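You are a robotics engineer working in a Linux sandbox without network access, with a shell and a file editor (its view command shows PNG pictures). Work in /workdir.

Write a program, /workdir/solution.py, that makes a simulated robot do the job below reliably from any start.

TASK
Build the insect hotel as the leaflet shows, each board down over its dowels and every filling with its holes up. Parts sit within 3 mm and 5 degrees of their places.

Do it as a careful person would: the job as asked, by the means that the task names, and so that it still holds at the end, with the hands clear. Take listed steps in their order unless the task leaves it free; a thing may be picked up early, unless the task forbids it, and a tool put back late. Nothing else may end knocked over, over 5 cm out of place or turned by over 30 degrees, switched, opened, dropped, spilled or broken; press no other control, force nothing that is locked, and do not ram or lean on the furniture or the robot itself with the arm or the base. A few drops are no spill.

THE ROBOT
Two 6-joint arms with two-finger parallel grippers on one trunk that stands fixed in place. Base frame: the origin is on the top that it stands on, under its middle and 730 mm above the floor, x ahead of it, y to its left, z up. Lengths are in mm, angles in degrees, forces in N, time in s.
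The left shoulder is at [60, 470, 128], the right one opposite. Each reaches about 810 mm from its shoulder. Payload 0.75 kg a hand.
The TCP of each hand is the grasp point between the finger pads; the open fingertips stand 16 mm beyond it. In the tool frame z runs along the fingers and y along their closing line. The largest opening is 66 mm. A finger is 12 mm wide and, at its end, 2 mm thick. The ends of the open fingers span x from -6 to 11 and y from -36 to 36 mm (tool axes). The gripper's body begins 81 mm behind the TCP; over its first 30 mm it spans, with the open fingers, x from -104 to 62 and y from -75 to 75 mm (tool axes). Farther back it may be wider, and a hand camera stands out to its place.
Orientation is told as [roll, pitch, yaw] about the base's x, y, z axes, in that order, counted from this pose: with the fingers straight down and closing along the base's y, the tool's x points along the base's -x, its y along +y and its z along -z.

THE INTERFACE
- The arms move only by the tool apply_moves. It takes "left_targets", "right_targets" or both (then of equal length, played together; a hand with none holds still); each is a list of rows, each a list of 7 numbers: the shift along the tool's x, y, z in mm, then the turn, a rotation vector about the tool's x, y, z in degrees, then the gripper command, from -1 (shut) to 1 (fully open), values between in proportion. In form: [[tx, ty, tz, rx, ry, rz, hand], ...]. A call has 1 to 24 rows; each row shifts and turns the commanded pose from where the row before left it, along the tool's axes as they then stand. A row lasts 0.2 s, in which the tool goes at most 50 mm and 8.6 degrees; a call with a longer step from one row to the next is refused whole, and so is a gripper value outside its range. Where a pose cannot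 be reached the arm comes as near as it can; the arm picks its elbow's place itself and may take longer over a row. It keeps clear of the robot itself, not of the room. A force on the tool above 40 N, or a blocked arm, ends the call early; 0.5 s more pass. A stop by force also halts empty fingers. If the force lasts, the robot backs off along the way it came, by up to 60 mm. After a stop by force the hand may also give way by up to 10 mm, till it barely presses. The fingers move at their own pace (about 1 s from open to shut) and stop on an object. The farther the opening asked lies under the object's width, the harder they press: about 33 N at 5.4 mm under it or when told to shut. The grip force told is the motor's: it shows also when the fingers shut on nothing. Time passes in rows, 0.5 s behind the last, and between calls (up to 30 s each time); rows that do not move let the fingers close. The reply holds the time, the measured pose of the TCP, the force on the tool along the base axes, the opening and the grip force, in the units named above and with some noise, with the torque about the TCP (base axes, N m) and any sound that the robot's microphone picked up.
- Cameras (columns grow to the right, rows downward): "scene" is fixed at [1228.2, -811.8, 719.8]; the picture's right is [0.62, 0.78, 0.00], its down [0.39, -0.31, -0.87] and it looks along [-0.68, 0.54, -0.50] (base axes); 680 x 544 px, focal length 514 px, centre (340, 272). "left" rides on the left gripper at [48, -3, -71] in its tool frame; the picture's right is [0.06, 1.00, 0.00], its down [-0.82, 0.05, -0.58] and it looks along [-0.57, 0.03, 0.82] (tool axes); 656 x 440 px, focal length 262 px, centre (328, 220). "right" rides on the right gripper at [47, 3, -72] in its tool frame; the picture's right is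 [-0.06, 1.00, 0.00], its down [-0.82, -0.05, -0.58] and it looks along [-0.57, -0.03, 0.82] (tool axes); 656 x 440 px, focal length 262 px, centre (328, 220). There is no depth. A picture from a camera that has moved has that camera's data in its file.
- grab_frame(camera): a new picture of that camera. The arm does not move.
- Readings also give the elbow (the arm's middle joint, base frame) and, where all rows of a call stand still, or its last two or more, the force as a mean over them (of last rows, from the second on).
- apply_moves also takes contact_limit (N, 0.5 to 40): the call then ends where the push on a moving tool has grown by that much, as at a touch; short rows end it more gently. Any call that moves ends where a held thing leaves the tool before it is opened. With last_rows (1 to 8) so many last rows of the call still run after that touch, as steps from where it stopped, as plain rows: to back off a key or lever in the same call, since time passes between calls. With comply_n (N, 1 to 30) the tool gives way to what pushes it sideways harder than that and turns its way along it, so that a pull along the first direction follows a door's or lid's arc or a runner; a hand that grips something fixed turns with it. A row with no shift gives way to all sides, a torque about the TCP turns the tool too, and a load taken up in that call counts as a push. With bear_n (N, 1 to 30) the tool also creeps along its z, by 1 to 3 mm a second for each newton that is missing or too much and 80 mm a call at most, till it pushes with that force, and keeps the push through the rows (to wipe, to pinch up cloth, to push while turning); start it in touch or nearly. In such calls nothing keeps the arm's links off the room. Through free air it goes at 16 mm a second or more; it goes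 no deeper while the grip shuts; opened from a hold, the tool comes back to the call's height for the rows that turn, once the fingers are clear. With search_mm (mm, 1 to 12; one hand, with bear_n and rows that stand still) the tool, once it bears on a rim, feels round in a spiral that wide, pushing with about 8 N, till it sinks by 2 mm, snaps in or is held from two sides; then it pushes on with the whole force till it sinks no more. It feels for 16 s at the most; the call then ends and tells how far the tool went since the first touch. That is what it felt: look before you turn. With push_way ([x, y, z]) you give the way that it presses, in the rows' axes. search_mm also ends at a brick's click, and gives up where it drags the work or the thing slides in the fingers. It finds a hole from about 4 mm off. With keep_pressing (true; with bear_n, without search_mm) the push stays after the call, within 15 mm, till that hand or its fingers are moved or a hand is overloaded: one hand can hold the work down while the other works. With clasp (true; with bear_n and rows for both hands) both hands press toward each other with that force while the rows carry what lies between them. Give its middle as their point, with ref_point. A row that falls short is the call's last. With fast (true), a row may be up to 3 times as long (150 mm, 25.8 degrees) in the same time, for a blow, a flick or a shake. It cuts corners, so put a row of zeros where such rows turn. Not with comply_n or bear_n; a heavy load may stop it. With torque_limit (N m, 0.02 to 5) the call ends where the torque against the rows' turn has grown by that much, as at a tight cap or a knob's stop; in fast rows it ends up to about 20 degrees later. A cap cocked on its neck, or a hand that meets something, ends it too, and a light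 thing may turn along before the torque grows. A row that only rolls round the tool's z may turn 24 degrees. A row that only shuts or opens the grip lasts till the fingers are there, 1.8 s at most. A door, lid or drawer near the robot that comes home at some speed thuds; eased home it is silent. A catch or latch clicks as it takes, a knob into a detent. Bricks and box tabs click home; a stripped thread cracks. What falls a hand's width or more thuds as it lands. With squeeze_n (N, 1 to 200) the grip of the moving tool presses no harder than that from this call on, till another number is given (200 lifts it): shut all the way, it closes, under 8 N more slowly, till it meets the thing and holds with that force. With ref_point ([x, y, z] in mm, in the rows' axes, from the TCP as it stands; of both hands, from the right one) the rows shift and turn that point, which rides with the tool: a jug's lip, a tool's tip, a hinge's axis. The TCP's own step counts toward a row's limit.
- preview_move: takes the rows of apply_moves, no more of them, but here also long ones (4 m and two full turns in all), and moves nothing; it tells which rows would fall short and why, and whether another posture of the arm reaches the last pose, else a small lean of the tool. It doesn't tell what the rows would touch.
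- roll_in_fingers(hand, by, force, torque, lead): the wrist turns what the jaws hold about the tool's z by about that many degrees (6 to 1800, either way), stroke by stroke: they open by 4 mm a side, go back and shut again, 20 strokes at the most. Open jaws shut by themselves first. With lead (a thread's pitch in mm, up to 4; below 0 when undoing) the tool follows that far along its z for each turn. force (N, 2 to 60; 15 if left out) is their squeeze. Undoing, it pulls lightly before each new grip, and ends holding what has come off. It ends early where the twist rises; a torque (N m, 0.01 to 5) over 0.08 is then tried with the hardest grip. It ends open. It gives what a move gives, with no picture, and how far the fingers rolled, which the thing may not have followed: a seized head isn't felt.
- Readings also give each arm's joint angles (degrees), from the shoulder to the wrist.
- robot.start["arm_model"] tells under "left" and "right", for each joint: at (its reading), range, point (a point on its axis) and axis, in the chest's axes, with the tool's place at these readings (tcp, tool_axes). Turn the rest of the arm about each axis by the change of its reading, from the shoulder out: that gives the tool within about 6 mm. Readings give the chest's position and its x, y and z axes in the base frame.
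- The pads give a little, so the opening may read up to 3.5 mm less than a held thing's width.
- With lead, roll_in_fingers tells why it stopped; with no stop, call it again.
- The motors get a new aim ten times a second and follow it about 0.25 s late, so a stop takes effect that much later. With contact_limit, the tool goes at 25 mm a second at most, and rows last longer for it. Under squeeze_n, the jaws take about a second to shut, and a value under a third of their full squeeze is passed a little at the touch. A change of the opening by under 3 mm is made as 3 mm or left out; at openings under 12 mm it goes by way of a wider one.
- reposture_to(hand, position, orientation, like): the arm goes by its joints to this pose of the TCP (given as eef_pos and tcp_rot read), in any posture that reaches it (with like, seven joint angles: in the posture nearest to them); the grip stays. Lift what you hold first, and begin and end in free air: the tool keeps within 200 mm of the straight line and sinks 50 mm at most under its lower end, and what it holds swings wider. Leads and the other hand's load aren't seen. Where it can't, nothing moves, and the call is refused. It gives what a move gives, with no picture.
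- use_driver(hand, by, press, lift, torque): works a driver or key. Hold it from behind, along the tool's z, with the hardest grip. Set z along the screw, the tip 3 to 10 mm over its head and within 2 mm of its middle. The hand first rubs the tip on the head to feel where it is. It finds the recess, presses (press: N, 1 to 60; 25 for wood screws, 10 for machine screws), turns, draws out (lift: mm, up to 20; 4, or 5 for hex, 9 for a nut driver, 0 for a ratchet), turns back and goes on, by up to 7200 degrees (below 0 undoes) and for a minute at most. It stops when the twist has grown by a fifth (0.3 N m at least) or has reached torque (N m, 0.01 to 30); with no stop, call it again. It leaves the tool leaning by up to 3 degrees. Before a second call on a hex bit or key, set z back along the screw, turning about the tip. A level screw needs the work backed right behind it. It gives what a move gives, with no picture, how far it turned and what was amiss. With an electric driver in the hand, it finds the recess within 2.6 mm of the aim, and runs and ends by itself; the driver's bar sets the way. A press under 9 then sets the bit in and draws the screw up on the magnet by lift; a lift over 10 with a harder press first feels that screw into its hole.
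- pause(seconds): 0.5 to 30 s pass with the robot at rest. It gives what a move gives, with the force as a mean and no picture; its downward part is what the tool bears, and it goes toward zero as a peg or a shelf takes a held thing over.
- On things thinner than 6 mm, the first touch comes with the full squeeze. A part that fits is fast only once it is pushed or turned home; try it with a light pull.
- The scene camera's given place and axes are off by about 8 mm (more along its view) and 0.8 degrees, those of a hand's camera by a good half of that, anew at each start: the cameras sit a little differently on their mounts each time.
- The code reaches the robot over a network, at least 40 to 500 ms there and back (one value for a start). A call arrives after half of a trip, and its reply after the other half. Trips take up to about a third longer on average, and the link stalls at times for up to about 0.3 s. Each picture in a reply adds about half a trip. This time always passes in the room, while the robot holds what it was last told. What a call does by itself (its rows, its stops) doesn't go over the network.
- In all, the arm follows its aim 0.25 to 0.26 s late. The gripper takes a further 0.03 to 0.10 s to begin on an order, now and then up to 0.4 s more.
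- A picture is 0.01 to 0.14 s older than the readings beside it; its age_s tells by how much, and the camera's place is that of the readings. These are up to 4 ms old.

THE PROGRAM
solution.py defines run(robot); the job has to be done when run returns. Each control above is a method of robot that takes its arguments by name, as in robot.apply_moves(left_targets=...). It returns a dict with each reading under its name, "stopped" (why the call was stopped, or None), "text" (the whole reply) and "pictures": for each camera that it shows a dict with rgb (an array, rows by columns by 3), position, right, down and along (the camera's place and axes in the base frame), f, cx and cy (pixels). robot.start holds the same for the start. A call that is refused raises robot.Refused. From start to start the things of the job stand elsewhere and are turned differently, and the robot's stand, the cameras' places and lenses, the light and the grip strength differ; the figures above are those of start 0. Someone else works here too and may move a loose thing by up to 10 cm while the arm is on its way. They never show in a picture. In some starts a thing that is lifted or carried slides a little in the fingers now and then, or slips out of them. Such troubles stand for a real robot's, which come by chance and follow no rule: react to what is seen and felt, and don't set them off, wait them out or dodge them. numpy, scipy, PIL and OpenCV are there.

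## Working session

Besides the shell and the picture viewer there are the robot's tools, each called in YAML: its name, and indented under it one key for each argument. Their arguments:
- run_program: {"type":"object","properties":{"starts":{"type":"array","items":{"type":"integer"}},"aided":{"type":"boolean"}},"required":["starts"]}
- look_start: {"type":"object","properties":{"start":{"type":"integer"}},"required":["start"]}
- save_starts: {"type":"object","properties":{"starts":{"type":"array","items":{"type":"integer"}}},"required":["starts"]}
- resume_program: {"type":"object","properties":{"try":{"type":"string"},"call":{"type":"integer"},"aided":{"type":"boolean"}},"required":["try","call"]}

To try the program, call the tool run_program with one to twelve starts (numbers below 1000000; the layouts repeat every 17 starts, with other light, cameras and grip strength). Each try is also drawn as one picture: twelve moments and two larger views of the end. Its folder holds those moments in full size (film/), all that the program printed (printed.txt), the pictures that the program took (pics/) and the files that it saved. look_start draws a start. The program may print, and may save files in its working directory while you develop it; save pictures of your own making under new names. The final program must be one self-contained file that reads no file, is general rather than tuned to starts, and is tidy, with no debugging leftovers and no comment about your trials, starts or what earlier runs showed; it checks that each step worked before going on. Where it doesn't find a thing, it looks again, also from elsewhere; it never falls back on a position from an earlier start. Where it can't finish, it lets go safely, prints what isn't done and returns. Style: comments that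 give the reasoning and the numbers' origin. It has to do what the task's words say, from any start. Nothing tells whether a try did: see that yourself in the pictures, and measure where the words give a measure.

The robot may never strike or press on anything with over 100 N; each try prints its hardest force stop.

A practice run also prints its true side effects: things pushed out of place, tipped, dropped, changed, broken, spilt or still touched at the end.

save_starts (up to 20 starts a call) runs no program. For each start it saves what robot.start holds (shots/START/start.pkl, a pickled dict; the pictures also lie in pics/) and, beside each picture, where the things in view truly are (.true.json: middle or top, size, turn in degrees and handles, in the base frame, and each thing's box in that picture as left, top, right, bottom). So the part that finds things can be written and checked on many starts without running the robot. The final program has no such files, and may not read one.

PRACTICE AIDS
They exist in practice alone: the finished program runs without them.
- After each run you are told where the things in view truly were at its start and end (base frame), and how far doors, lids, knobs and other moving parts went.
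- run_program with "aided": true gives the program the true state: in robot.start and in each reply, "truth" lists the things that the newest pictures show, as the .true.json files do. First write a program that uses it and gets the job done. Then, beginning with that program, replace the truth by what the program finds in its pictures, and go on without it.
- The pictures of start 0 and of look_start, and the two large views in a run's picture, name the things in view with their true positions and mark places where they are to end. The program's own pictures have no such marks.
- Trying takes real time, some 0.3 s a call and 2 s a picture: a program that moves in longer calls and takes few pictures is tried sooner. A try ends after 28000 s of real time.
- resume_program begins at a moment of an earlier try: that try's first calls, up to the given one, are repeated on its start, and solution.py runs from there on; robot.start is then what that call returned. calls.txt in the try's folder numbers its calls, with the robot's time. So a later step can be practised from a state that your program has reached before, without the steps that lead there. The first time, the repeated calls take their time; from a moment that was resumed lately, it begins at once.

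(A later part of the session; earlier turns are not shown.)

```bash
cd /workdir; cat src/60_job.py
```

```text
# ---------------------------------------------------------------------------------------------
# The job
# ---------------------------------------------------------------------------------------------

class Job:
    def __init__(self, robot):
        self.robot = robot
        self.left, self.right = Arm(robot, 'left'), Arm(robot, 'right')
        self.arm = self.right       # the arm at work; the other one is parked
        self.hotel = self.leaflet = None
        self.mats, self.loose = [], []
        self.built = []             # the parts that are in place, posed in the hotel's frame
        self.todo = list(range(len(GOALS)))
        self.lost = None            # where a part was last before it went missing
        self.leaflet_home = None    # set while the leaflet is pushed aside
        self.failures = 0           # of the step at hand

    def scene(self, *without):
        things = [self.hotel, self.leaflet, POST, *self.mats, *self.loose]
        return [thing for thing in things if thing and thing not in without]

    def middle(self):
        return place(self.hotel.T, MIDDLE)

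    # --- Getting to know the bench ---

    def high(self, arm, heading, radius=400):
        """A pose above everything on the bench, with the upper arm upright."""
        return tool(SHOULDER[arm.side] * [1, 1, 0] + rot('Z', heading) @ (radius, 0, 315), heading, -4)

    def park(self, arm):
        T = self.high(arm, 15 if arm is self.left else -15, 330)
        if norm(arm.T[:3, 3] - T[:3, 3]) > 50:
            arm.travel(T, self.scene(), rest=0)

    def use(self, arm):
        self.park(self.left if arm is self.right else self.right)
        self.arm = arm

    def sight(self, arm, shot, guess=None):
        """The hotel as one picture shows it, in the form that calibrate takes."""
        view = arm.view(*shot)
        if guess is None:
            fit = find_base(view, (450, 0))
        else:
            fit = refit(self.hotel, [view], self.scene(), (8, 8, 8, 2, 2, 2), (12, 8, 4, 2.5, 2))
        return (arm, shot[1], inv(view.T) @ fit.T, fit.info) if fit.share > 0.5 and fit.count > 100 else None

    def prepare(self):
        """Finds the back board, learns from it how arms and cameras truly stand, and maps the bench."""
        arms, shots, sightings = [self.right, self.left], [], []
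        for arm in arms:
            arm.rise(max(1, 330 - arm.T[2, 3]))
            for aside in (0, -14, 14, -28, 28):
                arm.travel(self.high(arm, arm.heading((450, 0)) + aside), [POST])
                shots.append((arm, arm.snap()))
                arm.fingers = fit_fingers(shots[-1][1][0], MOUNT[arm.side], arm.opening)
                arm.mount = inv(arm.fingers.T)
                arm.balance = colour_cast(arm.view(*shots[-1][1]), (450, 0))
                sighting = self.sight(*shots[-1])
                if sighting:
                    sightings.append(sighting)
                    break
            else:
                raise Trouble('the back board is not to be seen')
            self.park(arm)
        self.hotel = Thing(BARE, calibrate(arms, sightings, arm.pose_at(sighting[1]) @ arm.mount @ sighting[2])[0], 'hotel')
        picture = self.robot.grab_frame(camera='scene')['pictures']['scene']
        room = View(picture, camera_pose(picture))
        room.balance = colour_cast(room, self.middle())
        views = [arm.view(*shot) for arm, shot in shots]
        self.leaflet = find_leaflet(views + [room], self.middle() - 170 * X)
        for arm in arms[::-1]:
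            # Views that differ in distance, direction and wrist angles tell the joints' offsets apart.
            for distance, swing, tilt, spin in ((330, 40, 10, 0), (200, 50, 25, 0), (170, 0, 35, 25), (200, -50, 25, 0),
                                                (330, -40, 10, 0), (300, 0, 40, -25)):
                T = arm.vantage(self.middle(), distance, self.scene() + self.clutter(), swing, tilt, spin)
                if T is not None:
                    arm.travel(T, self.scene() + self.clutter())
                    shots.append((arm, arm.snap()))
                    sightings += filter(None, [self.sight(*shots[-1], self.hotel.T)])
            # In the mean of the pictures the fingers stand out against an even ground.
            pictures = [shot[0] for owner, shot in shots if owner is arm]
            mean = dict(pictures[0], rgb=np.mean([picture['rgb'] for picture in pictures], 0))
            arm.fingers = fit_fingers(mean, MOUNT[arm.side], arm.opening)
            self.hotel.T, self.misfits = calibrate(arms, sightings, self.hotel.T)
            if arm is self.left:
                self.park(arm)
        views = [arm.view(*shot) for arm, shot in shots]
        self.places = spot_mats(views + [room], self.middle())
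        if self.leaflet:
            self.leaflet.T = Fit(self.leaflet, views, self.scene(), (10, 10, 1, 0.3, 0.3, 3), (12, 8, 5, 3)).T

    def clutter(self):
        """Stands in for parts that have not been found yet: none is higher than this slab."""
        return [Thing(Shape([prism(rectangle(2000, 2000), 0, 70, 'bench', step=2000)]), flat(0, 0, 0))]

    def missing(self, kinds):
        counts = Counter(GOALS[n][0] for n in self.todo if GOALS[n][0] in kinds)
        return counts - Counter(part.kind for part in self.loose)

    def search(self, centre, kinds, mat=None):
        """Looks over the bench round a place, from ever more sides, till no part of these kinds is missing."""
        arm, views = min(self.left, self.right, key=lambda arm: norm(centre - SHOULDER[arm.side])), []
        self.use(arm)
        looks = [(-60, 110, -15), (-60, -110, 15), (70, -100, -30), (70, 100, 30), (-130, 0, 0), (140, 0, 0),
                 (0, 190, 40), (0, -190, -40), (-20, 30, 70), (-20, -30, -70)]
        for count, (beyond, aside, swing) in enumerate(looks, 1):
            target = centre * [1, 1, 0] + rot('Z', arm.heading(centre)) @ (beyond, aside, 30)
            T = arm.vantage(target, 330 if count < 9 else 250, self.scene() + self.clutter(), swing)
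            if T is not None:
                arm.travel(T, self.scene() + self.clutter())
                views.append(arm.look())
            if count < 4 or count % 2 or not views:
                continue
            if mat is not None and (found := find_mat(views, centre, mat)):
                self.mats.append(found)
                mat, centre = None, found.T[:3, 3]
            for part in [part for part in self.loose if norm(part.T[:3, 3] - centre) < 300]:
                reading = Reading(part.kind, part.T, views, self.scene(part))
                if reading.count > 25 and reading.share < 0.55:
                    self.loose.remove(part)
            stances = [stance for stance in STANCES if stance.upright or stance.kind not in BOARDS or count > 6]
            for part in survey(views, self.missing(kinds), self.scene(), centre, 270, stances):
                if self.missing(kinds)[part.kind]:
                    self.loose.append(part)
            if not self.missing(kinds):
                break

    def explore(self):
        """Finds the parts on their mats."""
        self.search(self.places[0], BOARDS, RACK)
        self.search(self.places[1], SIZES.keys() - BOARDS.keys(), TRAY)
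        self.places.append(self.middle())
        self.measure_bench()

    def measure_bench(self):
        """The two mats lie along the bench, which reaches at least as far as things and arms stand on it."""
        points = np.concatenate([place(thing.T, thing.shape.solids[0].points)[:, :2] for thing in self.scene()]
                                + [circle(100, 12, shoulder[:2]) for shoulder in SHOULDER.values()])
        axes = rot('Z', bearing(self.places[1] - self.places[0]))[:2, :2]
        self.bench = np.array(list(itertools.product(*np.sort(points @ axes, 0)[[0, -1]].T))) @ axes.T

    def find(self, kind):
        """Searches for a missing part: where it was last, where the parts stood, then all round."""
        ring = [centre + np.r_[way, 0] for centre in self.places[:2] for way in circle(220, 4)]
        mats = self.places[:2] if kind in BOARDS else self.places[1::-1]
        for centre in ([] if self.lost is None else [self.lost]) + mats + [self.middle()] + ring:
            self.search(centre, SIZES)
            if any(part.kind == kind for part in self.loose):
                return
        raise Trouble(f'no {kind} is to be found')

    def locate(self, thing):
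        """Finds the hotel or the leaflet anew."""
        centre = place(thing.T, thing.shape.solids[0].centre)
        for arm, distance, swing in itertools.product((self.arm, self.left, self.right), (300, 420), (0, 35, -35)):
            T = arm.vantage(centre, distance, self.scene() + self.clutter(), swing)
            if T is not None and (arm is self.arm or not self.arm.held):
                self.use(arm)
                arm.travel(T, self.scene() + self.clutter())
                fit = hunt(thing, arm.look(), self.scene())
                if fit.share > 0.5 and fit.count > 40:
                    thing.T = fit.T
                    return
        raise Trouble(f'the {thing.kind} is not to be found')

    # --- Taking and putting down ---

    def review(self, arm, thing, neighbours):
        """Measures a thing, and if asked those next to it, from where the hand is now."""
        view = arm.look()
        lean = 0.7 if thing.kind not in SIZES or thing.kind in BOARDS else 2.5
        fit = refit(thing, [view], self.scene(), (4, 4, 3, lean, lean, 3))
        if fit.share < 0.45 or fit.count < 20:
            if thing in self.loose:
                self.loose.remove(thing)
                self.lost = thing.T[:3, 3]
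            raise Trouble(f'the {thing.kind} is not where it was')
        thing.T = fit.T
        for other in self.loose if neighbours else ():
            if other is not thing and norm(other.T[:3, 3] - thing.T[:3, 3]) < 110:
                fit = Fit(other, [view], self.scene(), (4, 4, 3, 1, 1, 2))
                if fit.share > 0.6 and fit.count > 30:
                    other.T = fit.T

    def seize(self, arm, thing, grip, width):
        """Shuts the fingers on a thing, with the tool at this pose in the thing's frame."""
        self.use(arm)
        arm.gap = open_for(width)
        top = max(place(thing.T, solid.points)[:, 2].max() for solid in thing.shape.solids)
        over = min(top - place(thing.T @ grip, TIP)[2], 35) + 8
        for height in (over + 65, over + 12):
            arm.travel(arm.above(thing.T @ grip, height), self.scene())
            self.review(arm, thing, height > over + 20)
            T = thing.T @ grip
            if not arm.reaches(T, 6) or arm.clearance(arm.joints_for(T), self.scene()) < -1:
                raise Trouble(f'the {thing.kind} needs another grip')
        arm.settle(arm.above(T, over), 1.2, 3)
        arm.slide(T, 8, tie=0.5)
        arm.settle(T, 1.5, 2)
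        # Reeds in a card sleeve are not to be crushed.
        arm.grip(0, squeeze_n=18 if thing.kind == 'reeds' else 200)
        if not -4.5 < arm.opening - width < 3:
            raise Trouble(f'the fingers missed the {thing.kind}')

    def take(self, arm, part, g, k):
        grips = GRIPS[part.kind]
        self.seize(arm, part, grips.T[g] @ SKEWED[k], grips.width[g])
        # The fingers centre and square the part; only the misses in their own plane remain.
        miss = offset(part.T @ grips.T[g] @ SKEWED[k], arm.T) * [1, 0, 1, 0, 1, 0]
        self.loose.remove(part)
        arm.held = Thing(CLOSE_UP[part.kind], inv(nudged(grips.T[g], miss)), part.kind)
        arm.rise(90)

    def watch(self, arm, spread):
        """Measures how the held part lies in the fingers; gives the picture and the part as it shows there."""
        view = arm.look()
        part = Thing(arm.held.shape, arm.T @ arm.held.T, arm.held.kind)
        # It can slide and swing between the pads, but hardly move across them.
        normal = abs(arm.held.T[1, :3])
        fit = refit(part, [view], self.scene(), spread * np.r_[3 - 2 * normal, 1 + 3 * normal], (14, 8, 4, 2.5), 0.4)
        if fit.share < 0.4:
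            raise Trouble(f'the {part.kind} does not show in the fingers as it should')
        part.T, arm.held.T = fit.T, inv(arm.T) @ fit.T
        return view, part

    def let_go(self, arm):
        arm.relax()
        arm.grip(min(WIDE, arm.opening + 10))
        arm.held = None

    def spots(self, arm, part):
        """Some free and level places within easy reach, at which a part can be put down."""
        things = [thing for thing in self.scene(part) if thing.kind != 'mat']
        floor, need = Floor(SHOULDER[arm.side], self.bench, things, -5), SIZES[part.kind].max() / 2 + 14
        points = np.pad(floor.plan.xy, ((0, 0), (0, 0), (0, 1)), constant_values=MAT / 2)
        on_mat = np.zeros(floor.room.shape, np.uint8)
        for mat in self.mats:
            floor.paint(on_mat, place(mat.T, mat.shape.foot))
        level = np.maximum(floor.distance(on_mat), floor.distance(1 - on_mat)) > need
        points[..., 2] = MAT * on_mat
        worth = np.minimum(floor.room, need + 60) - 0.2 * abs(norm(points - SHOULDER[arm.side] * [1, 1, 0], axis=2) - 440)
        worth[~level | (floor.room < need + 10)] = -np.inf
        found = []
        while len(found) < 4 and np.isfinite(worth.max()):
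            found.append(points[np.unravel_index(worth.argmax(), worth.shape)])
            worth[norm(points - found[-1], axis=2) < 90] = -np.inf
        return found

    def set_down(self, arm, T):
        """Puts the held part down on the bench at this pose."""
        arm.travel(arm.above(T @ inv(arm.held.T), 70), self.scene())
        self.watch(arm, 1)
        arm.slide(shifted(T, 12 * Z) @ inv(arm.held.T))
        arm.settle(shifted(T, 10 * Z) @ inv(arm.held.T), 1.5, 2)
        arm.sink(26, 4)
        part = Thing(SHAPES[arm.held.kind], shifted(T, [0, 0, (arm.T @ arm.held.T)[2, 3] - T[2, 3]]), arm.held.kind)
        self.let_go(arm)
        self.loose.append(part)
        arm.rise(70)

    # --- Building ---

    def entry(self, kind, goal):
        """The small shift at which a part passes its neighbours with the most room, and how high they are."""
        edges = SHAPES[kind].edges[:, 0]
        rim = place(goal, np.r_[edges[edges[:, 2] < 1], SHAPES[kind].foot]) + 40 * Z
        near = [part for part in self.built if depth_in([part], rim).max() > -7]
        shifts = np.pad(Plan((0, 0), 4, 0.25).xy.reshape(-1, 1, 2), ((0, 0), (0, 0), (0, 1)))
        crowding = 0.03 * norm(shifts[:, 0], axis=1)
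        for part in near:
            crowding += np.exp(depth_in([part], (rim + shifts).reshape(-1, 3)).reshape(len(shifts), -1).max(1) / 1.2)
        return shifts[crowding.argmin(), 0], max([SIZES[part.kind][2] for part in near], default=0)

    def track(self, view, hiding):
        """Places the hotel by a picture in which these things may hide some of it."""
        things = self.scene() + hiding
        fit = refit(self.hotel, [view], things, (2, 2, 1.5, 0.4, 0.4, 0.7))
< truncated lines 282-356 >
...le lift and arm.clearance(arm.joints_for(self.holding(arm, goal, (lift - 2) * Z)), [self.hotel], arm.opening + 10) > 0.5:
            lift -= 2
        # Bricks and reeds are pushed against their walls, to leave room for the next.
        corner = np.sign(goal[:3, 3] - 33 * np.sign(goal[:3, 3])) * [1, 1, 0] * (kind in ('brick', 'reeds'))
        if corner.any():
            arm.slide(self.holding(arm, goal, (lift + 12) * Z - corner), 6, tie=0)
        way = self.hotel.T[:3, :3] @ corner
        path = arm.line(arm.T, self.holding(arm, goal, (lift - 1.5) * Z), 6)
        arm.follow(path + arm.veer(1.5 * way), rest=2, tie=0, push=0.2 * way)
        self.let_go(arm)
        arm.rise(55)
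        arm.gap = WIDE
        self.check(arm, Thing(SHAPES[kind], goal, kind))

    def measure(self, arm, part):
        """The pose in the hotel's frame at which a part sits. Its height is told by a look from either side."""
        views = []
        for swing in (55, -55):
            seen = Thing(part.shape, self.hotel.T @ part.T)
            T = arm.vantage(place(seen.T, 50 * Z), 170, self.scene() + [seen], swing, 18)
            if T is not None:
                arm.travel(T, self.scene() + [seen])
                views.append(arm.look())
                self.track(views[-1], [seen])
                views[-1].T = inv(self.hotel.T) @ views[-1].T
        fit = refit(Thing(BUILT_IN[part.kind], part.T, part.kind), views, [Thing(self.hotel.shape, np.eye(4))],
                    (1.5, 1.5, 5, 1, 1, 1.5), doubt=0.4 * (part.kind in ROUND))
        if fit.share < 0.45:
            self.lost = self.middle()
            raise Trouble(f'the {part.kind} is not in its place')
        return fit.T

    def check(self, arm, part):
        """Sees that a part sits, presses it down where it stands proud, and counts it as built."""
        for push in (5, 12, 20, None):
            T = self.measure(arm, part)
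            top = SHAPES[part.kind].foot * 0.6 + SIZES[part.kind][2] * Z
            proud = (place(T, top) - place(part.T, top))[:, 2]
            print('RESULT', part.kind, offset(part.T, T), proud.max())
            if proud.max() < 2:
                break
            if push is None or norm((T - part.T)[:2, 3]) > 6:
                self.loose.append(Thing(part.shape, self.hotel.T @ T, part.kind))
                raise Trouble(f'the {part.kind} does not sit')
            self.press(arm, place(self.hotel.T @ T, top[proud > proud.max() - 1.5].mean(0)), push)
        if part.kind not in BOARDS:
            part.T = flat(*place(T, 40 * Z)[:2], bearing(T[:, 0]), THICK)
        self.built.append(part)
        self.todo.pop(0)
        self.hotel.shape = hotel_shape(self.built)

    def press(self, arm, point, force):
        """Pushes straight down on a point with the shut fingers."""
        poses = np.array([tool(point, arm.heading(point), tilt) for tilt in range(0, 50, 5)])
        T = poses[(arm.strain(poses) + arm.strain(shifted(poses, 30 * Z)) + np.arange(len(poses))).argmin()]
        arm.gap = 0
        arm.travel(shifted(T, 30 * Z), self.scene())
        arm.settle(shifted(T, 10 * Z), 1, 2)
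        arm.slide(T, 5, tie=0, push=-force * Z, rest=4)
        arm.relax()
        arm.rise(50)
        arm.gap = WIDE

    # --- Dragging ---

    def drag(self, thing, path, handles):
        """Drags a thing along as much of a path as one grip allows; tells whether that was all of it."""
        holds, widths, costs = map(np.array, zip(*handles))
        costs = costs + self.jitter(len(costs))
        options, best = [], (np.inf,)
        for arm in (self.left, self.right):
            strain = arm.strain(path[:, None] @ holds, -1)
            for h, length in enumerate(np.isfinite(strain).cumprod(0).sum(0)):
                if length > 1:
                    options.append((costs[h] + strain[:length, h].max() - 30 * length, length, h, arm))
        for cost, length, h, arm in sorted(options, key=lambda option: option[0])[:150]:
            for clear in range(length + 1) if cost < best[0] else ():
                if clear == length or arm.clearance(arm.joints_for(path[clear] @ holds[h]), self.scene(thing), 30) < 10:
                    if clear > 1:
                        best = min(best, (cost + 30 * (length - clear), clear, h, arm), key=lambda option: option[0])
                    break
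        if len(best) == 1:
            raise Trouble(f'the {thing.kind} has no handle within reach')
        _, length, h, arm = best
        self.seize(arm, thing, holds[h], widths[h])
        hold, lead, opening = inv(thing.T) @ arm.T, np.zeros(6), arm.opening
        # The arm is soft, so it is led further by what it lags; it bears down a little, so as to lift nothing.
        for first in [*range(1, length, 2), length - 1]:
            poses = [shifted(T, (thing.T - path[0])[2, 3] * Z - Z) @ hold for T in path[first:min(first + 2, length)]]
            arm.follow([arm.joints_for(twisted(T, lead)) for T in poses], tie=0)
            lag = twist_to(arm.T, poses[-1])
            lead = np.clip(lead + 0.6 * lag * [1, 1, 0, 0, 0, 1], -30, 30)
            # A thing that twists in the fingers changes their opening; it is then taken anew.
            if abs(arm.opening - opening) > 1.2 or norm(lag[:2]) > 25:
                length = 0
                break
        end = arm.T @ inv(hold)
        thing.T = flat(*end[:2, 3], bearing(end[:, 0]), thing.T[2, 3])
        self.let_go(arm)
        arm.rise(70)
        self.locate(thing)
        return length == len(path)

    def route(self, thing, bound, exact=None):
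        """The path to the pose that costs least, the way there included; None if it does not pay to move.

        bound gives a least cost for many poses at once, and exact the true cost of one.
        """
        others = self.scene(thing)
        if thing is self.hotel and self.leaflet_home is not None:
            others.append(Thing(LEAFLET, self.leaflet_home))
        outline, centre = (BASE_OUTLINE, MIDDLE) if thing is self.hotel else (np.array(FOOTPRINT), np.array([-92, 0, 0]))
        # Two round dowels carry little torque, so turning is left till there is a wall to hold.
        turning = 14 if self.built else 350
        poses, costs, before = Floor(place(thing.T, centre), self.bench, others, 45).routes(thing.T, outline, turning)
        ends = np.isfinite(costs)
        here = np.flatnonzero(ends & (before < 0))[0]
        totals = np.full(len(costs), np.inf)
        totals[ends] = costs[ends] + bound(poses[ends])
        best = (costs[here] + exact(poses[here]) if exact else totals[here]) - 120, here
        for _ in range(25):
            end = totals.argmin()
            if totals[end] >= best[0] - 30:
                break
            best = min(best, (costs[end] + exact(poses[end]) if exact else totals[end], end))
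            totals[norm(place(poses[end], outline[0].tolist() + [0]) - poses[:, :3] @ np.r_[outline[0], 0, 1], axis=1)
                   + norm(poses[:, :3, 3] - poses[end, :3, 3], axis=1) < 45] = np.inf
        path = [best[1]]
        while before[path[-1]] >= 0:
            path.append(before[path[-1]])
        if len(path) == 1:
            return None
        # The grid's steps are smoothed by a running mean.
        steps = np.c_[poses[path[::-1], :2] @ np.r_[centre, 1], np.unwrap(bearing(poses[path[::-1], :, 0].T), period=360)]
        steps[1:-1] = (steps[:-2] + steps[1:-1] + steps[2:]) / 3
        return np.array([flat(*step, thing.T[2, 3]) @ pose(-centre) for step in steps])

    def hotel_route(self, arm):
        """Where to drag the hotel so that this arm can put in as many as may be of the next parts."""
        numbers = [n for n in self.todo if (n < len(WALLS)) == (self.todo[0] < len(WALLS))]
        shoulder = SHOULDER[arm.side] * [1, 1, 0]

        def total(costs):
            stuck = np.maximum.accumulate(np.isinf(costs))
            return np.where(stuck, 250, 4 * costs).sum(0) + 5000 * stuck[0]

        def farther(poses):
            """A drag ends up to 12 mm short."""
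            poses = poses.copy()
            poses[..., :3, 3] += 12 * unit(poses[..., :3, 3] - shoulder)
            return poses

        def bound(poses):
            # Only the distance from the shoulder and the turn against that direction matter.
            away = poses[:, :3, 3] - shoulder
            polar = np.c_[norm(away, axis=1) / 8, wrap(bearing(poses[:, :, 0].T) - bearing(away.T)) / 7.5].round()
            _, first, index = np.unique(polar, axis=0, return_index=True, return_inverse=True)
            costs = []
            for n in numbers:
                kind, goal = GOALS[n]
                fit = fitting_grips(n)
                strain = put_strain(arm, kind, farther(poses[first])[:, None] @ goal @ GRIPS[kind].T[fit])
                costs.append((strain + GRIPS[kind].cost[fit]).min(1))
            return total(np.array(costs))[index.ravel()]

        def exact(T):
            T, things = farther(T), self.scene(self.hotel)
            return total(np.array([(put_costs(arm, n, T, things) + GRIPS[GOALS[n][0]].cost).min() for n in numbers]))

        return self.route(self.hotel, bound, exact)

    def bring_hotel(self):
        path = self.hotel_route(self.worker())
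        return path is None or self.drag(self.hotel, path, hotel_handles(self.built))

    def leaflet_route(self):
        """Where to push the leaflet if it stands in the way of the left upper arm, which lies low when it reaches far."""
        shoulder = SHOULDER['left'][:2]
        ways = unit([point[:2] - shoulder for point in [self.places[2]] + [part.T[:3, 3] for part in self.loose]])
        arm = np.concatenate([shoulder + reach * ways for reach in range(100, 341, 40)])
        edge = np.array([np.r_[y * Y + 295 * LEAN, 1] for y in range(-210, 211, 35)])

        def room(poses):
            return KDTree(arm).query(np.swapaxes(poses[..., :2, :] @ edge.T, -1, -2))[0].min(-1)

        if room(self.leaflet.T) < 60:
            return self.route(self.leaflet, lambda poses: 30 * np.maximum(95 - room(poses), 0))
        return None

    def clear_leaflet(self):
        path = self.leaflet and self.leaflet_route()
        if path is not None:
            self.leaflet_home = self.leaflet.T if self.leaflet_home is None else self.leaflet_home
            self.drag(self.leaflet, path, leaflet_handles())
        return path is None

    def return_leaflet(self):
        def astray(poses):
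            corners = np.c_[FOOTPRINT, np.zeros(4), np.ones(4)].T
            return norm((poses - self.leaflet_home)[..., :2, :] @ corners, axis=-2).max(-1)

        if self.leaflet_home is None or astray(self.leaflet.T) < 28:
            self.leaflet_home = None
            return True
        path = self.route(self.leaflet, lambda poses: 30 * astray(poses))
        if path is None:
            raise Trouble('the way back is barred for the leaflet')
        self.drag(self.leaflet, path, leaflet_handles())
        return False

    # --- The steps ---

    def jitter(self, count):
        """After a failure the costs are shaken, so that the next try goes another way."""
        return np.random.default_rng(self.failures).uniform(0, 8 * self.failures, count)

    def worker(self):
        """The boards stand on the robot's right, the fillings on its left."""
        return self.right if len(self.built) < len(WALLS) else self.left

    def next_move(self, arm):
        n = self.todo[0]
        kind, goal = GOALS[n]
        at_goal = put_costs(arm, n, self.hotel.T, self.scene(self.hotel))
        at_goal += self.jitter(len(at_goal))
        moves = [Planner(arm, part, self.hotel.T @ goal, at_goal, self.spots(arm, part), self.scene(part)).first_move()
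                 for part in self.loose if part.kind == kind]
        return min(filter(None, moves), key=lambda move: move.cost, default=None)

    def advance(self):
        """Makes one move towards the next goal; tells whether its part is built in."""
        kind, arm = GOALS[self.todo[0]][0], self.worker()
        if kind not in BOARDS:
            # Of like fillings the farthest comes first.
            like = [n for n in self.todo if GOALS[n][0] == kind]
            self.todo[:len(like)] = sorted(like, key=lambda n: -norm((self.hotel.T @ GOALS[n][1])[:3, 3] - SHOULDER[arm.side]))
        if not any(part.kind == kind for part in self.loose):
            self.find(kind)
        move = self.next_move(arm)
        if not move:
            self.bring_hotel()
            move = self.next_move(arm)
        if not move:
            raise Trouble(f'the {kind} cannot be brought to its place')
        self.take(arm, move.part, move.grip, move.skew)
        if move.last:
            self.insert(arm, inv(self.hotel.T) @ move.T)
        else:
            self.set_down(arm, move.T)
        return move.last

    def lay_aside(self, arm):
        """Puts the held part down at a free spot, upright if that can be done."""
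        rests = [flat(*spot[:2], yaw, spot[2]) @ rest for spot in self.spots(arm, arm.held) for stance in STANCES
                 if stance.kind == arm.held.kind for rest in stance.rests for yaw in range(0, 360, 15)]
        holds = np.reshape(rests, (-1, 4, 4)) @ inv(arm.held.T)
        costs = arm.strain(holds, -3) + 100 * (1 - np.reshape(rests, (-1, 4, 4))[:, 2, 2])
        for n in np.argsort(costs)[:np.isfinite(costs).sum()]:
            if arm.clearance(arm.joints_for(holds[n]), self.scene()) > 5:
                return self.set_down(arm, rests[n])
        raise Trouble('there is nowhere to put the part down')

    def recover(self):
        """Gets the hand free and empty, and looks where the hotel is."""
        arm = self.arm
        if arm.held and arm.opening < abs(arm.held.T[1, :3]) @ SIZES[arm.held.kind] / 2:
            arm.held, self.lost = None, arm.T[:3, 3]
        if not arm.held and arm.gap == 0:
            self.let_go(arm)
        arm.rise(max(190 - arm.T[2, 3], 1))
        if arm.held:
            self.lay_aside(arm)
        arm.gap = WIDE
        self.locate(self.hotel)

    def persist(self, step):
        """Repeats a step till it tells that it is done; after trouble, from a clean state."""
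        self.failures, trouble = 0, None
        for _ in range(14):
            try:
                if trouble:
                    self.recover()
                trouble = None
                if step():
                    return
            except Trouble as error:
                print('TROUBLE', len(self.built), error)
                self.failures, trouble = self.failures + 1, error
        raise trouble or Trouble('the step does not come to an end')

    def build(self):
        while len(self.built) < len(GOALS):
            if len(self.built) == len(WALLS):
                self.persist(self.clear_leaflet)
            if len(self.built) in (0, 1, len(WALLS)):
                self.persist(self.bring_hotel)
            self.persist(self.advance)
```

```bash
cd /workdir; sed -n 278,360p src/60_job.py; cat src/55_plan.py
```

```text
    def track(self, view, hiding):
        """Places the hotel by a picture in which these things may hide some of it."""
        things = self.scene() + hiding
        fit = refit(self.hotel, [view], things, (2, 2, 1.5, 0.4, 0.4, 0.7))
        if fit.share < 0.6:
            fit = max(fit, hunt(self.hotel, view, things), key=lambda f: f.share * min(f.count, fit.count))
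        if fit.share < 0.45:
            raise Trouble('the hotel is not where it was')
        self.hotel.T = fit.T

    def aim(self, arm, spread=0.4):
        """Measures the held part and the hotel in one picture; gives the height of the part's foot over the floor."""
        view, part = self.watch(arm, spread)
        self.track(view, [part])
        return place(inv(self.hotel.T) @ part.T, part.shape.foot)[:, 2].max() - THICK

    def holding(self, arm, T, shift=0):
        """The tool pose that brings the held part to this pose in the hotel's frame."""
        return self.hotel.T @ shifted(T, shift * np.ones(3)) @ inv(arm.held.T)

    def peck(self, arm, T, top, bottom):
        """Lowers the held part upright. The arm scatters by about as much as the fit allows, so it may take some tries."""
        for attempt in range(12):
            feel = rot('Z', 137.5 * attempt) @ X * 0.12 * max(attempt - 2, 0)
            arm.slide(self.holding(arm, T, (top + 2) * Z))
            self.aim(arm)
            arm.settle(self.holding(arm, T, top * Z + feel), 0.4, 4)
            if arm.sink(top - bottom) and self.aim(arm) < bottom + 6:
                return
        raise Trouble(f'the {arm.held.kind} does not go in')

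    def lean_in(self, arm, goal):
        """Starts a filling in its cell, where it has half a millimetre to spare.

        It dips in with one corner, is drawn against the two walls there and rights itself as it goes down.
        That works best towards the robot, so that place is kept free till the last.
        """
        kind, cell = arm.held.kind, 33 * np.sign(goal[:3, 3]) * [1, 1, 0]
        shoulder = place(inv(self.hotel.T), SHOULDER[arm.side])
        free = [GOALS[n][1][:3, 3] for n in self.todo if GOALS[n][0] == kind and norm(GOALS[n][1][:3, 3] - cell) < 27]
        spot = min(free, key=lambda spot: norm(spot - shoulder))
        corner = np.sign(spot - cell + 0.001 * (shoulder - cell)) * [1, 1, 0]
        start = shifted(goal, spot - goal[:3, 3] + 0.5 * corner)

        def at(lift, lean, twist=0):
            T = twisted(start, np.r_[lift * Z - 2.5 * corner, lean * np.cross(Z, corner)], cell + 27 * corner + THICK * Z)
            return self.holding(arm, twisted(T, np.r_[0, 0, 0, 0, 0, twist]))

        for twist in (0, 0, 0.7, -0.7, 0, 1.2, -1.2, 0):
            arm.slide(at(61, 3.5, twist))
            self.aim(arm)
            arm.settle(at(57, 3.5, twist), 0.8, 3)
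            arm.sink(max((arm.T - at(51.5, 3.5))[2, 3], 1))
            way = self.hotel.T[:3, :3] @ corner
            lead = arm.q - arm.joints_for(at(52, 3.5, twist)) + arm.veer(3.2 * way)
            # A little wriggling of the wrist finds the right turn. The hotel would slide at some 1.5 N.
            path = [arm.joints_for(at(52 - 1.2 * k, 3.5 - 0.3 * k, twist)) + lead + 1.5 * wriggle * np.eye(6)[5]
                    for k, wriggle in zip((0, 0, 0, *range(1, 11)), (0, 0, 0, 0, 1, 1, -1, -1, 1, 1, -1, -1, 0))]
            arm.follow(path, rest=2, tie=0, push=0.3 * way)
            if self.aim(arm) < 47:
                return
            arm.relax()
        raise Trouble(f'the {kind} does not go in')

    def insert(self, arm, goal):
        """Lowers the held part past its neighbours' rims, and a board then over its dowels."""
        kind = arm.held.kind
        arm.travel(arm.above(self.holding(arm, goal, 64 * Z), 22), self.scene())
        self.aim(arm, 1)
        if kind in BOARDS or kind == 'log':
            aside, rim = self.entry(kind, goal)
            if rim:
                self.peck(arm, shifted(goal, aside), rim + 3, 42)
            if kind in BOARDS:
                self.peck(arm, goal, THICK + 3, 3)
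        else:
            self.lean_in(arm, goal)
        lift = let_go_height(kind)
        while lift and arm.clearance(arm.joints_for(self.holding(arm, goal, (lift - 2) * Z)), [self.hotel], arm.opening + 10) > 0.5:
            lift -= 2
        # Bricks and reeds are pushed against their walls, to leave room for the next.
        corner = np.sign(goal[:3, 3] - 33 * np.sign(goal[:3, 3])) * [1, 1, 0] * (kind in ('brick', 'reeds'))
        if corner.any():


# ---------------------------------------------------------------------------------------------
# Planning. The arms reach the whole bench only with the hand leaning outward, so a part may have to
# be put down and taken anew on its way, and the hotel is drawn towards the arm that works on it.
# ---------------------------------------------------------------------------------------------

def let_go_height(kind):
    """The fingers have no room in a cell, so a filling is let go when it is at least this far in."""
    return 0 if kind in BOARDS else 22


class Grips:
    """The ways to pinch a kind of part: tool poses T in its frame, with widths and costs.

    Those that can put it into the hotel have a family; within one they differ only by the part's symmetry.
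    """

    def __init__(self, kind):
        size, rows, families = SIZES[kind], [], {}
        frames = [rot('Z', yaw) for yaw in range(0, 360, 15 if kind in ROUND else 90)]
        for R in frames + ([] if kind in ROUND else [rot('X', 90), rot('X', -90)]):
            length, width, height = size if kind in ROUND else abs(size @ R).round(1)
            if width > WIDE - 1.5:
                continue
            middle = pose(size[2] / 2 * Z, R)
            for tilt, depth in itertools.product(range(-180, 180, 10), (14, 27)):
                way = rot('Y', -tilt) @ -Z
                inside = 0.5 / max(abs(way[0]) / length, abs(way[2]) / height)
                tip = -way * max(inside - depth, 0)
                if kind in ROUND:
                    tip[0] = 3 * way[0]     # past the axis, or the fingers would squeeze it out
                rows.append((middle @ tool(tip, 0, tilt), width, 10 + 0.4 * norm(tip), -1))
            if R[2, 2] > 0.5 and (kind not in BOARDS or width == THICK):
                for tilt, (x, depth, cost) in itertools.product(range(0, 46, 5), self.pinches(kind, length)):
                    tip = np.array([x + (kind in ROUND) * tilt / 15, 0, height / 2 - depth])
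                    family = families.setdefault((width, tilt, cost), len(families))
                    rows.append((middle @ tool(tip, 0, tilt), width, 0.3 * abs(tilt - 20) + cost, family))
        self.T, self.width, self.cost, self.family = map(np.array, zip(*rows))

    @staticmethod
    def pinches(kind, length):
        """Where to pinch a part's top: how far from its middle, how deep, and at what cost."""
        if kind in BOARDS:
            # So near to its end that the camera sees that end.
            near = min(34 - length / 2, 0)
            return [(near, 15, 0), (near - 10, 15, 8), (near - 4, 9, 12)]
        return [(0, 10, 0)] + [(-12, 10, 14)] * bool(kind not in ROUND and length > 30)


GRIPS = {kind: Grips(kind) for kind in SIZES}
# At the end of its reach the hand may come at a part a little askew: the closing fingers square it.
SKEWS = np.array([0, 5, -5, 10, -10, 15, -15, 21, -21])
SKEWED = np.array([twisted(np.eye(4), np.r_[0, 0, 0, skew, 0, 0], TIP) for skew in SKEWS])


def open_for(width):
    return min(WIDE, width + (11 if width == THICK else 16))


def put_strain(arm, kind, T, slack=0):
    """The strain of lowering a part into the hotel, for the tool poses at which it would sit."""
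    return np.maximum(*(arm.strain(shifted(T, lift * Z), slack) for lift in (let_go_height(kind), 70)))


@functools.cache
def fitting_grips(n):
    """The grips with which the hand has room among the earlier parts when it puts in the nth."""
    (kind, goal), grips = GOALS[n], GRIPS[GOALS[n][0]]
    earlier = [Thing(hotel_shape([Thing(SHAPES[kind], T) for kind, T in GOALS[:n]]), np.eye(4))]
    hands = shifted(goal, let_go_height(kind) * Z) @ grips.T
    return [g for g in np.flatnonzero(grips.family >= 0)
            if depth_in(earlier, place(hands[g], hand_points(grips.width[g] + 10))).max() < -2]


def put_costs(arm, n, hotel, things):
    """The cost of putting in the nth part by each grip, with the hotel at this pose among these things."""
    (kind, goal), fit = GOALS[n], fitting_grips(n)
    hands, costs = hotel @ goal @ GRIPS[kind].T, np.full(len(GRIPS[kind].T), np.inf)
    costs[fit] = put_strain(arm, kind, hands[fit])
    tall = [thing for thing in things if thing.kind not in SIZES and thing.kind != 'mat']
    for g in np.flatnonzero(np.isfinite(costs)):
        room = arm.clearance(arm.joints_for(shifted(hands[g], let_go_height(kind) * Z)), tall, WIDE)
        costs[g] += np.inf if room < 8 else max(20 - room, 0)
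    return costs


class Move:
    """A part is taken by a grip, with a skew, and put at T: in the hotel if this is its last move."""

    def __init__(self, part, cost, grip, skew, T, last):
        self.part, self.cost, self.grip, self.skew, self.T, self.last = part, cost, grip, skew, T, last


class Planner:
    """Finds a part's way to its goal, by way of resting poses at some free spots if need be."""

    def __init__(self, arm, part, goal, at_goal, spots, things):
        self.arm, self.part, self.goal, self.things = arm, part, goal, things
        self.grips = grips = GRIPS[part.kind]
        self.twins = np.where(grips.family[:, None] == grips.family, at_goal, np.inf).argmin(1)
        self.rests = np.array([flat(*spot[:2], yaw, spot[2]) @ stance.rests[0] for spot in spots for stance in STANCES
                               if stance.kind == part.kind for yaw in range(0, 360, 20)]).reshape(-1, 4, 4)
        at_rest = np.full((len(self.rests), len(grips.T)), np.inf)
        for costs, rest in zip(at_rest, self.rests):
            level = abs(grips.T[:, :3, 1] @ rest[2, :3]) < 0.1
            holds = rest @ grips.T[level]
            costs[level] = (arm.strain(shifted(holds, -4 * Z)) + arm.strain(holds, -3)
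                            + grips.cost[level] + 30 * (1 - rest[2, 2]))
        # Working back from the goal: the cost of going on from each resting pose and grip, with so many moves to come.
        self.onward = [np.where(grips.family[self.twins] == grips.family, at_goal[self.twins], np.inf)[None]]
        for _ in range(3):
            self.onward.append(at_rest + (at_rest + self.onward[-1].min(0, initial=np.inf)).min(1)[:, None])
        self.known = {}

    def room(self, T, g):
        return self.arm.clearance(self.arm.joints_for(T), self.things, open_for(self.grips.width[g]))

    def leads_on(self, rest, g, moves):
        if not np.isfinite(self.onward[moves][rest, g]) or self.room(self.rests[rest] @ self.grips.T[g], g) < 5:
            return False
        if (rest, moves) not in self.known:
            self.known[rest, moves] = self.cheapest(self.rests[rest], moves - 1)
        return self.known[rest, moves] is not None

    def cheapest(self, T, moves):
        """The best move from this pose after which so many more are needed, or None."""
        grips, best = self.grips, None
        picks = (T @ grips.T)[:, None] @ SKEWED
        # Fingers that close at a slant have to lever the part off the bench.
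        totals = (self.arm.strain(picks) + 1.5 * abs(SKEWS) + 40 * abs(picks[..., 2, 1]) + 1000 * moves
                  + (grips.cost + self.onward[moves].min(0, initial=np.inf))[:, None])
        for g, k in zip(*np.unravel_index(np.argsort(totals, None)[:500], totals.shape)):
            limit = best.cost if best else np.inf
            if totals[g, k] >= limit:
                break
            fingers = place(picks[g, k], np.concatenate(both_fingers(FINGER, open_for(grips.width[g]))))
            if depth_in([Thing(self.part.shape, T)], fingers).max() > -min(2, (WIDE - grips.width[g]) / 3):
                continue
            room = self.room(picks[g, k], g)
            cost = totals[g, k] + 5 * max(6 - room, 0)
            if room > 1.2 and cost < limit:
                if moves == 0:
                    best = Move(self.part, cost, g, k, self.goal @ grips.T[self.twins[g]] @ inv(grips.T[g]), True)
                for rest in np.argsort(self.onward[moves][:, g])[:12] if moves else ():
                    if self.leads_on(rest, g, moves):
                        best = Move(self.part, cost, g, k, self.rests[rest], False)
                        break
        return best

    def first_move(self):
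        return next(filter(None, (self.cheapest(self.part.T, moves) for moves in range(4))), None)


class Floor:
    """The bench from above: how far each point is from the things and from the bench's edge."""

    def __init__(self, centre, bench, things, overhang):
        self.plan = Plan(centre, 640, 5)
        taken = np.zeros(self.plan.xy.shape[:2], np.uint8)
        for thing in things:
            for solid in thing.shape.solids:
                self.paint(taken, place(thing.T, solid.points))
        for shoulder in SHOULDER.values():
            self.paint(taken, circle(110, 16, shoulder[:2]))
        top = self.paint(np.zeros_like(taken), bench)
        self.room = np.minimum(self.distance(1 - taken), self.distance(top) - self.distance(1 - top) + overhang)

    def paint(self, image, points):
        return cv2.fillConvexPoly(image, cv2.convexHull(self.plan.cells(points).round().astype(np.int32)), 1)

    def distance(self, mask):
        return self.plan.cell * cv2.distanceTransform(mask, cv2.DIST_L2, 5) - self.plan.cell / 2

    def routes(self, T, outline, turning):
        """The poses to which an outline at T can be dragged, the cost of getting there, and each one's forerunner.

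        The floor's centre is the point that it turns about. The grid has steps of 10 mm, which cost 10,
        and of 7.5 degrees, whose cost is given.
        """
        centre, steps, yaws = self.plan.corner + 640, np.arange(-36, 37), np.arange(48) * 7.5
        rim = np.array([p for a, b in zip(outline, np.roll(outline, 1, 0)) for p, _ in strokes(a, b, 10)] + list(outline))
        turned = np.array([twisted(T, np.r_[0, 0, 0, 0, 0, yaw], np.r_[centre, 0]) for yaw in yaws])
        room = np.full((48, 73, 73), np.inf)
        for layer, P in zip(room, turned):
            for column, row in self.plan.cells(place(P, np.c_[rim, 0 * rim[:, 0]])).round().astype(int):
                np.minimum(layer, self.room[row - 72:row + 73:2, column - 72:column + 73:2], out=layer)
        free = np.pad(room[:, 1:-1, 1:-1] >= min(5, room[0, 36, 36]), ((0, 0), (1, 1), (1, 1)))
        number, nodes = np.cumsum(free).reshape(free.shape) - 1, np.argwhere(free)
        toll, links = 1 + (np.maximum(25 - room[free], 0) / 6)**2, []
        for step in itertools.product((-1, 0, 1), repeat=3):
            other = tuple(((nodes + step) % free.shape).T)
            here = np.flatnonzero(free[other])
            links.append((norm(np.multiply(step, (turning, 10, 10))) * toll[number[other][here]], here, number[other][here]))
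        lengths, sources, ends = map(np.concatenate, zip(*links))
        cost, before = dijkstra(csr_matrix((lengths, (sources, ends)), (len(nodes),) * 2),
                                indices=number[0, 36, 36], return_predecessors=True)
        poses = turned[nodes[:, 0]]
        poses[:, :2, 3] += 10 * steps[nodes[:, :0:-1]]
        return poses, cost + 10 * toll, before


def hotel_handles(built):
    """Where the hotel can be held for dragging, as (tool pose, width, cost): by two dowels or by a wall."""
    handles = []
    for a, b in itertools.permutations(bare_dowels(built), 2):
        if norm(a - b) < 51:
            for tilt in range(0, 56, 5):
                tip = np.r_[(a + b) / 2 + tilt / 30 * unit(b - a)[::-1] * [1, -1], THICK + 2 + tilt / 12]
                handles.append((tool(tip, bearing(b - a) - 90, tilt), norm(a - b) + 6))
    for part in built[:len(WALLS)]:
        length, _, height = SIZES[part.kind]
        for x, heading, tilt in itertools.product((-0.28, 0, 0.28) if length > 100 else (0,), (0, 180), range(0, 46, 5)):
            handles.append((part.T @ tool(np.array([x * length, 0, height - 15]), heading, tilt), THICK))
    hotel = [Thing(hotel_shape(built), np.eye(4))]
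    return [(T, width, 0.1 * norm(T[:2, 3] - MIDDLE[:2]) - 10 * T[2, 2] + 500 * (width != THICK)) for T, width in handles
            if depth_in(hotel, place(T, hand_points(open_for(width)))).max() < -1.6]


def leaflet_handles():
    """The card is pinched by its faces, at its top edge."""
    return [(pose(R=rot('Y', -32)) @ tool(np.array([-1.5, y, 272]), heading, tilt), 3.0, 0.2 * abs(y) + 0.2 * abs(tilt))
            for y in range(-180, 181, 30) for heading in (90, -90) for tilt in range(-30, 46, 15)]
```

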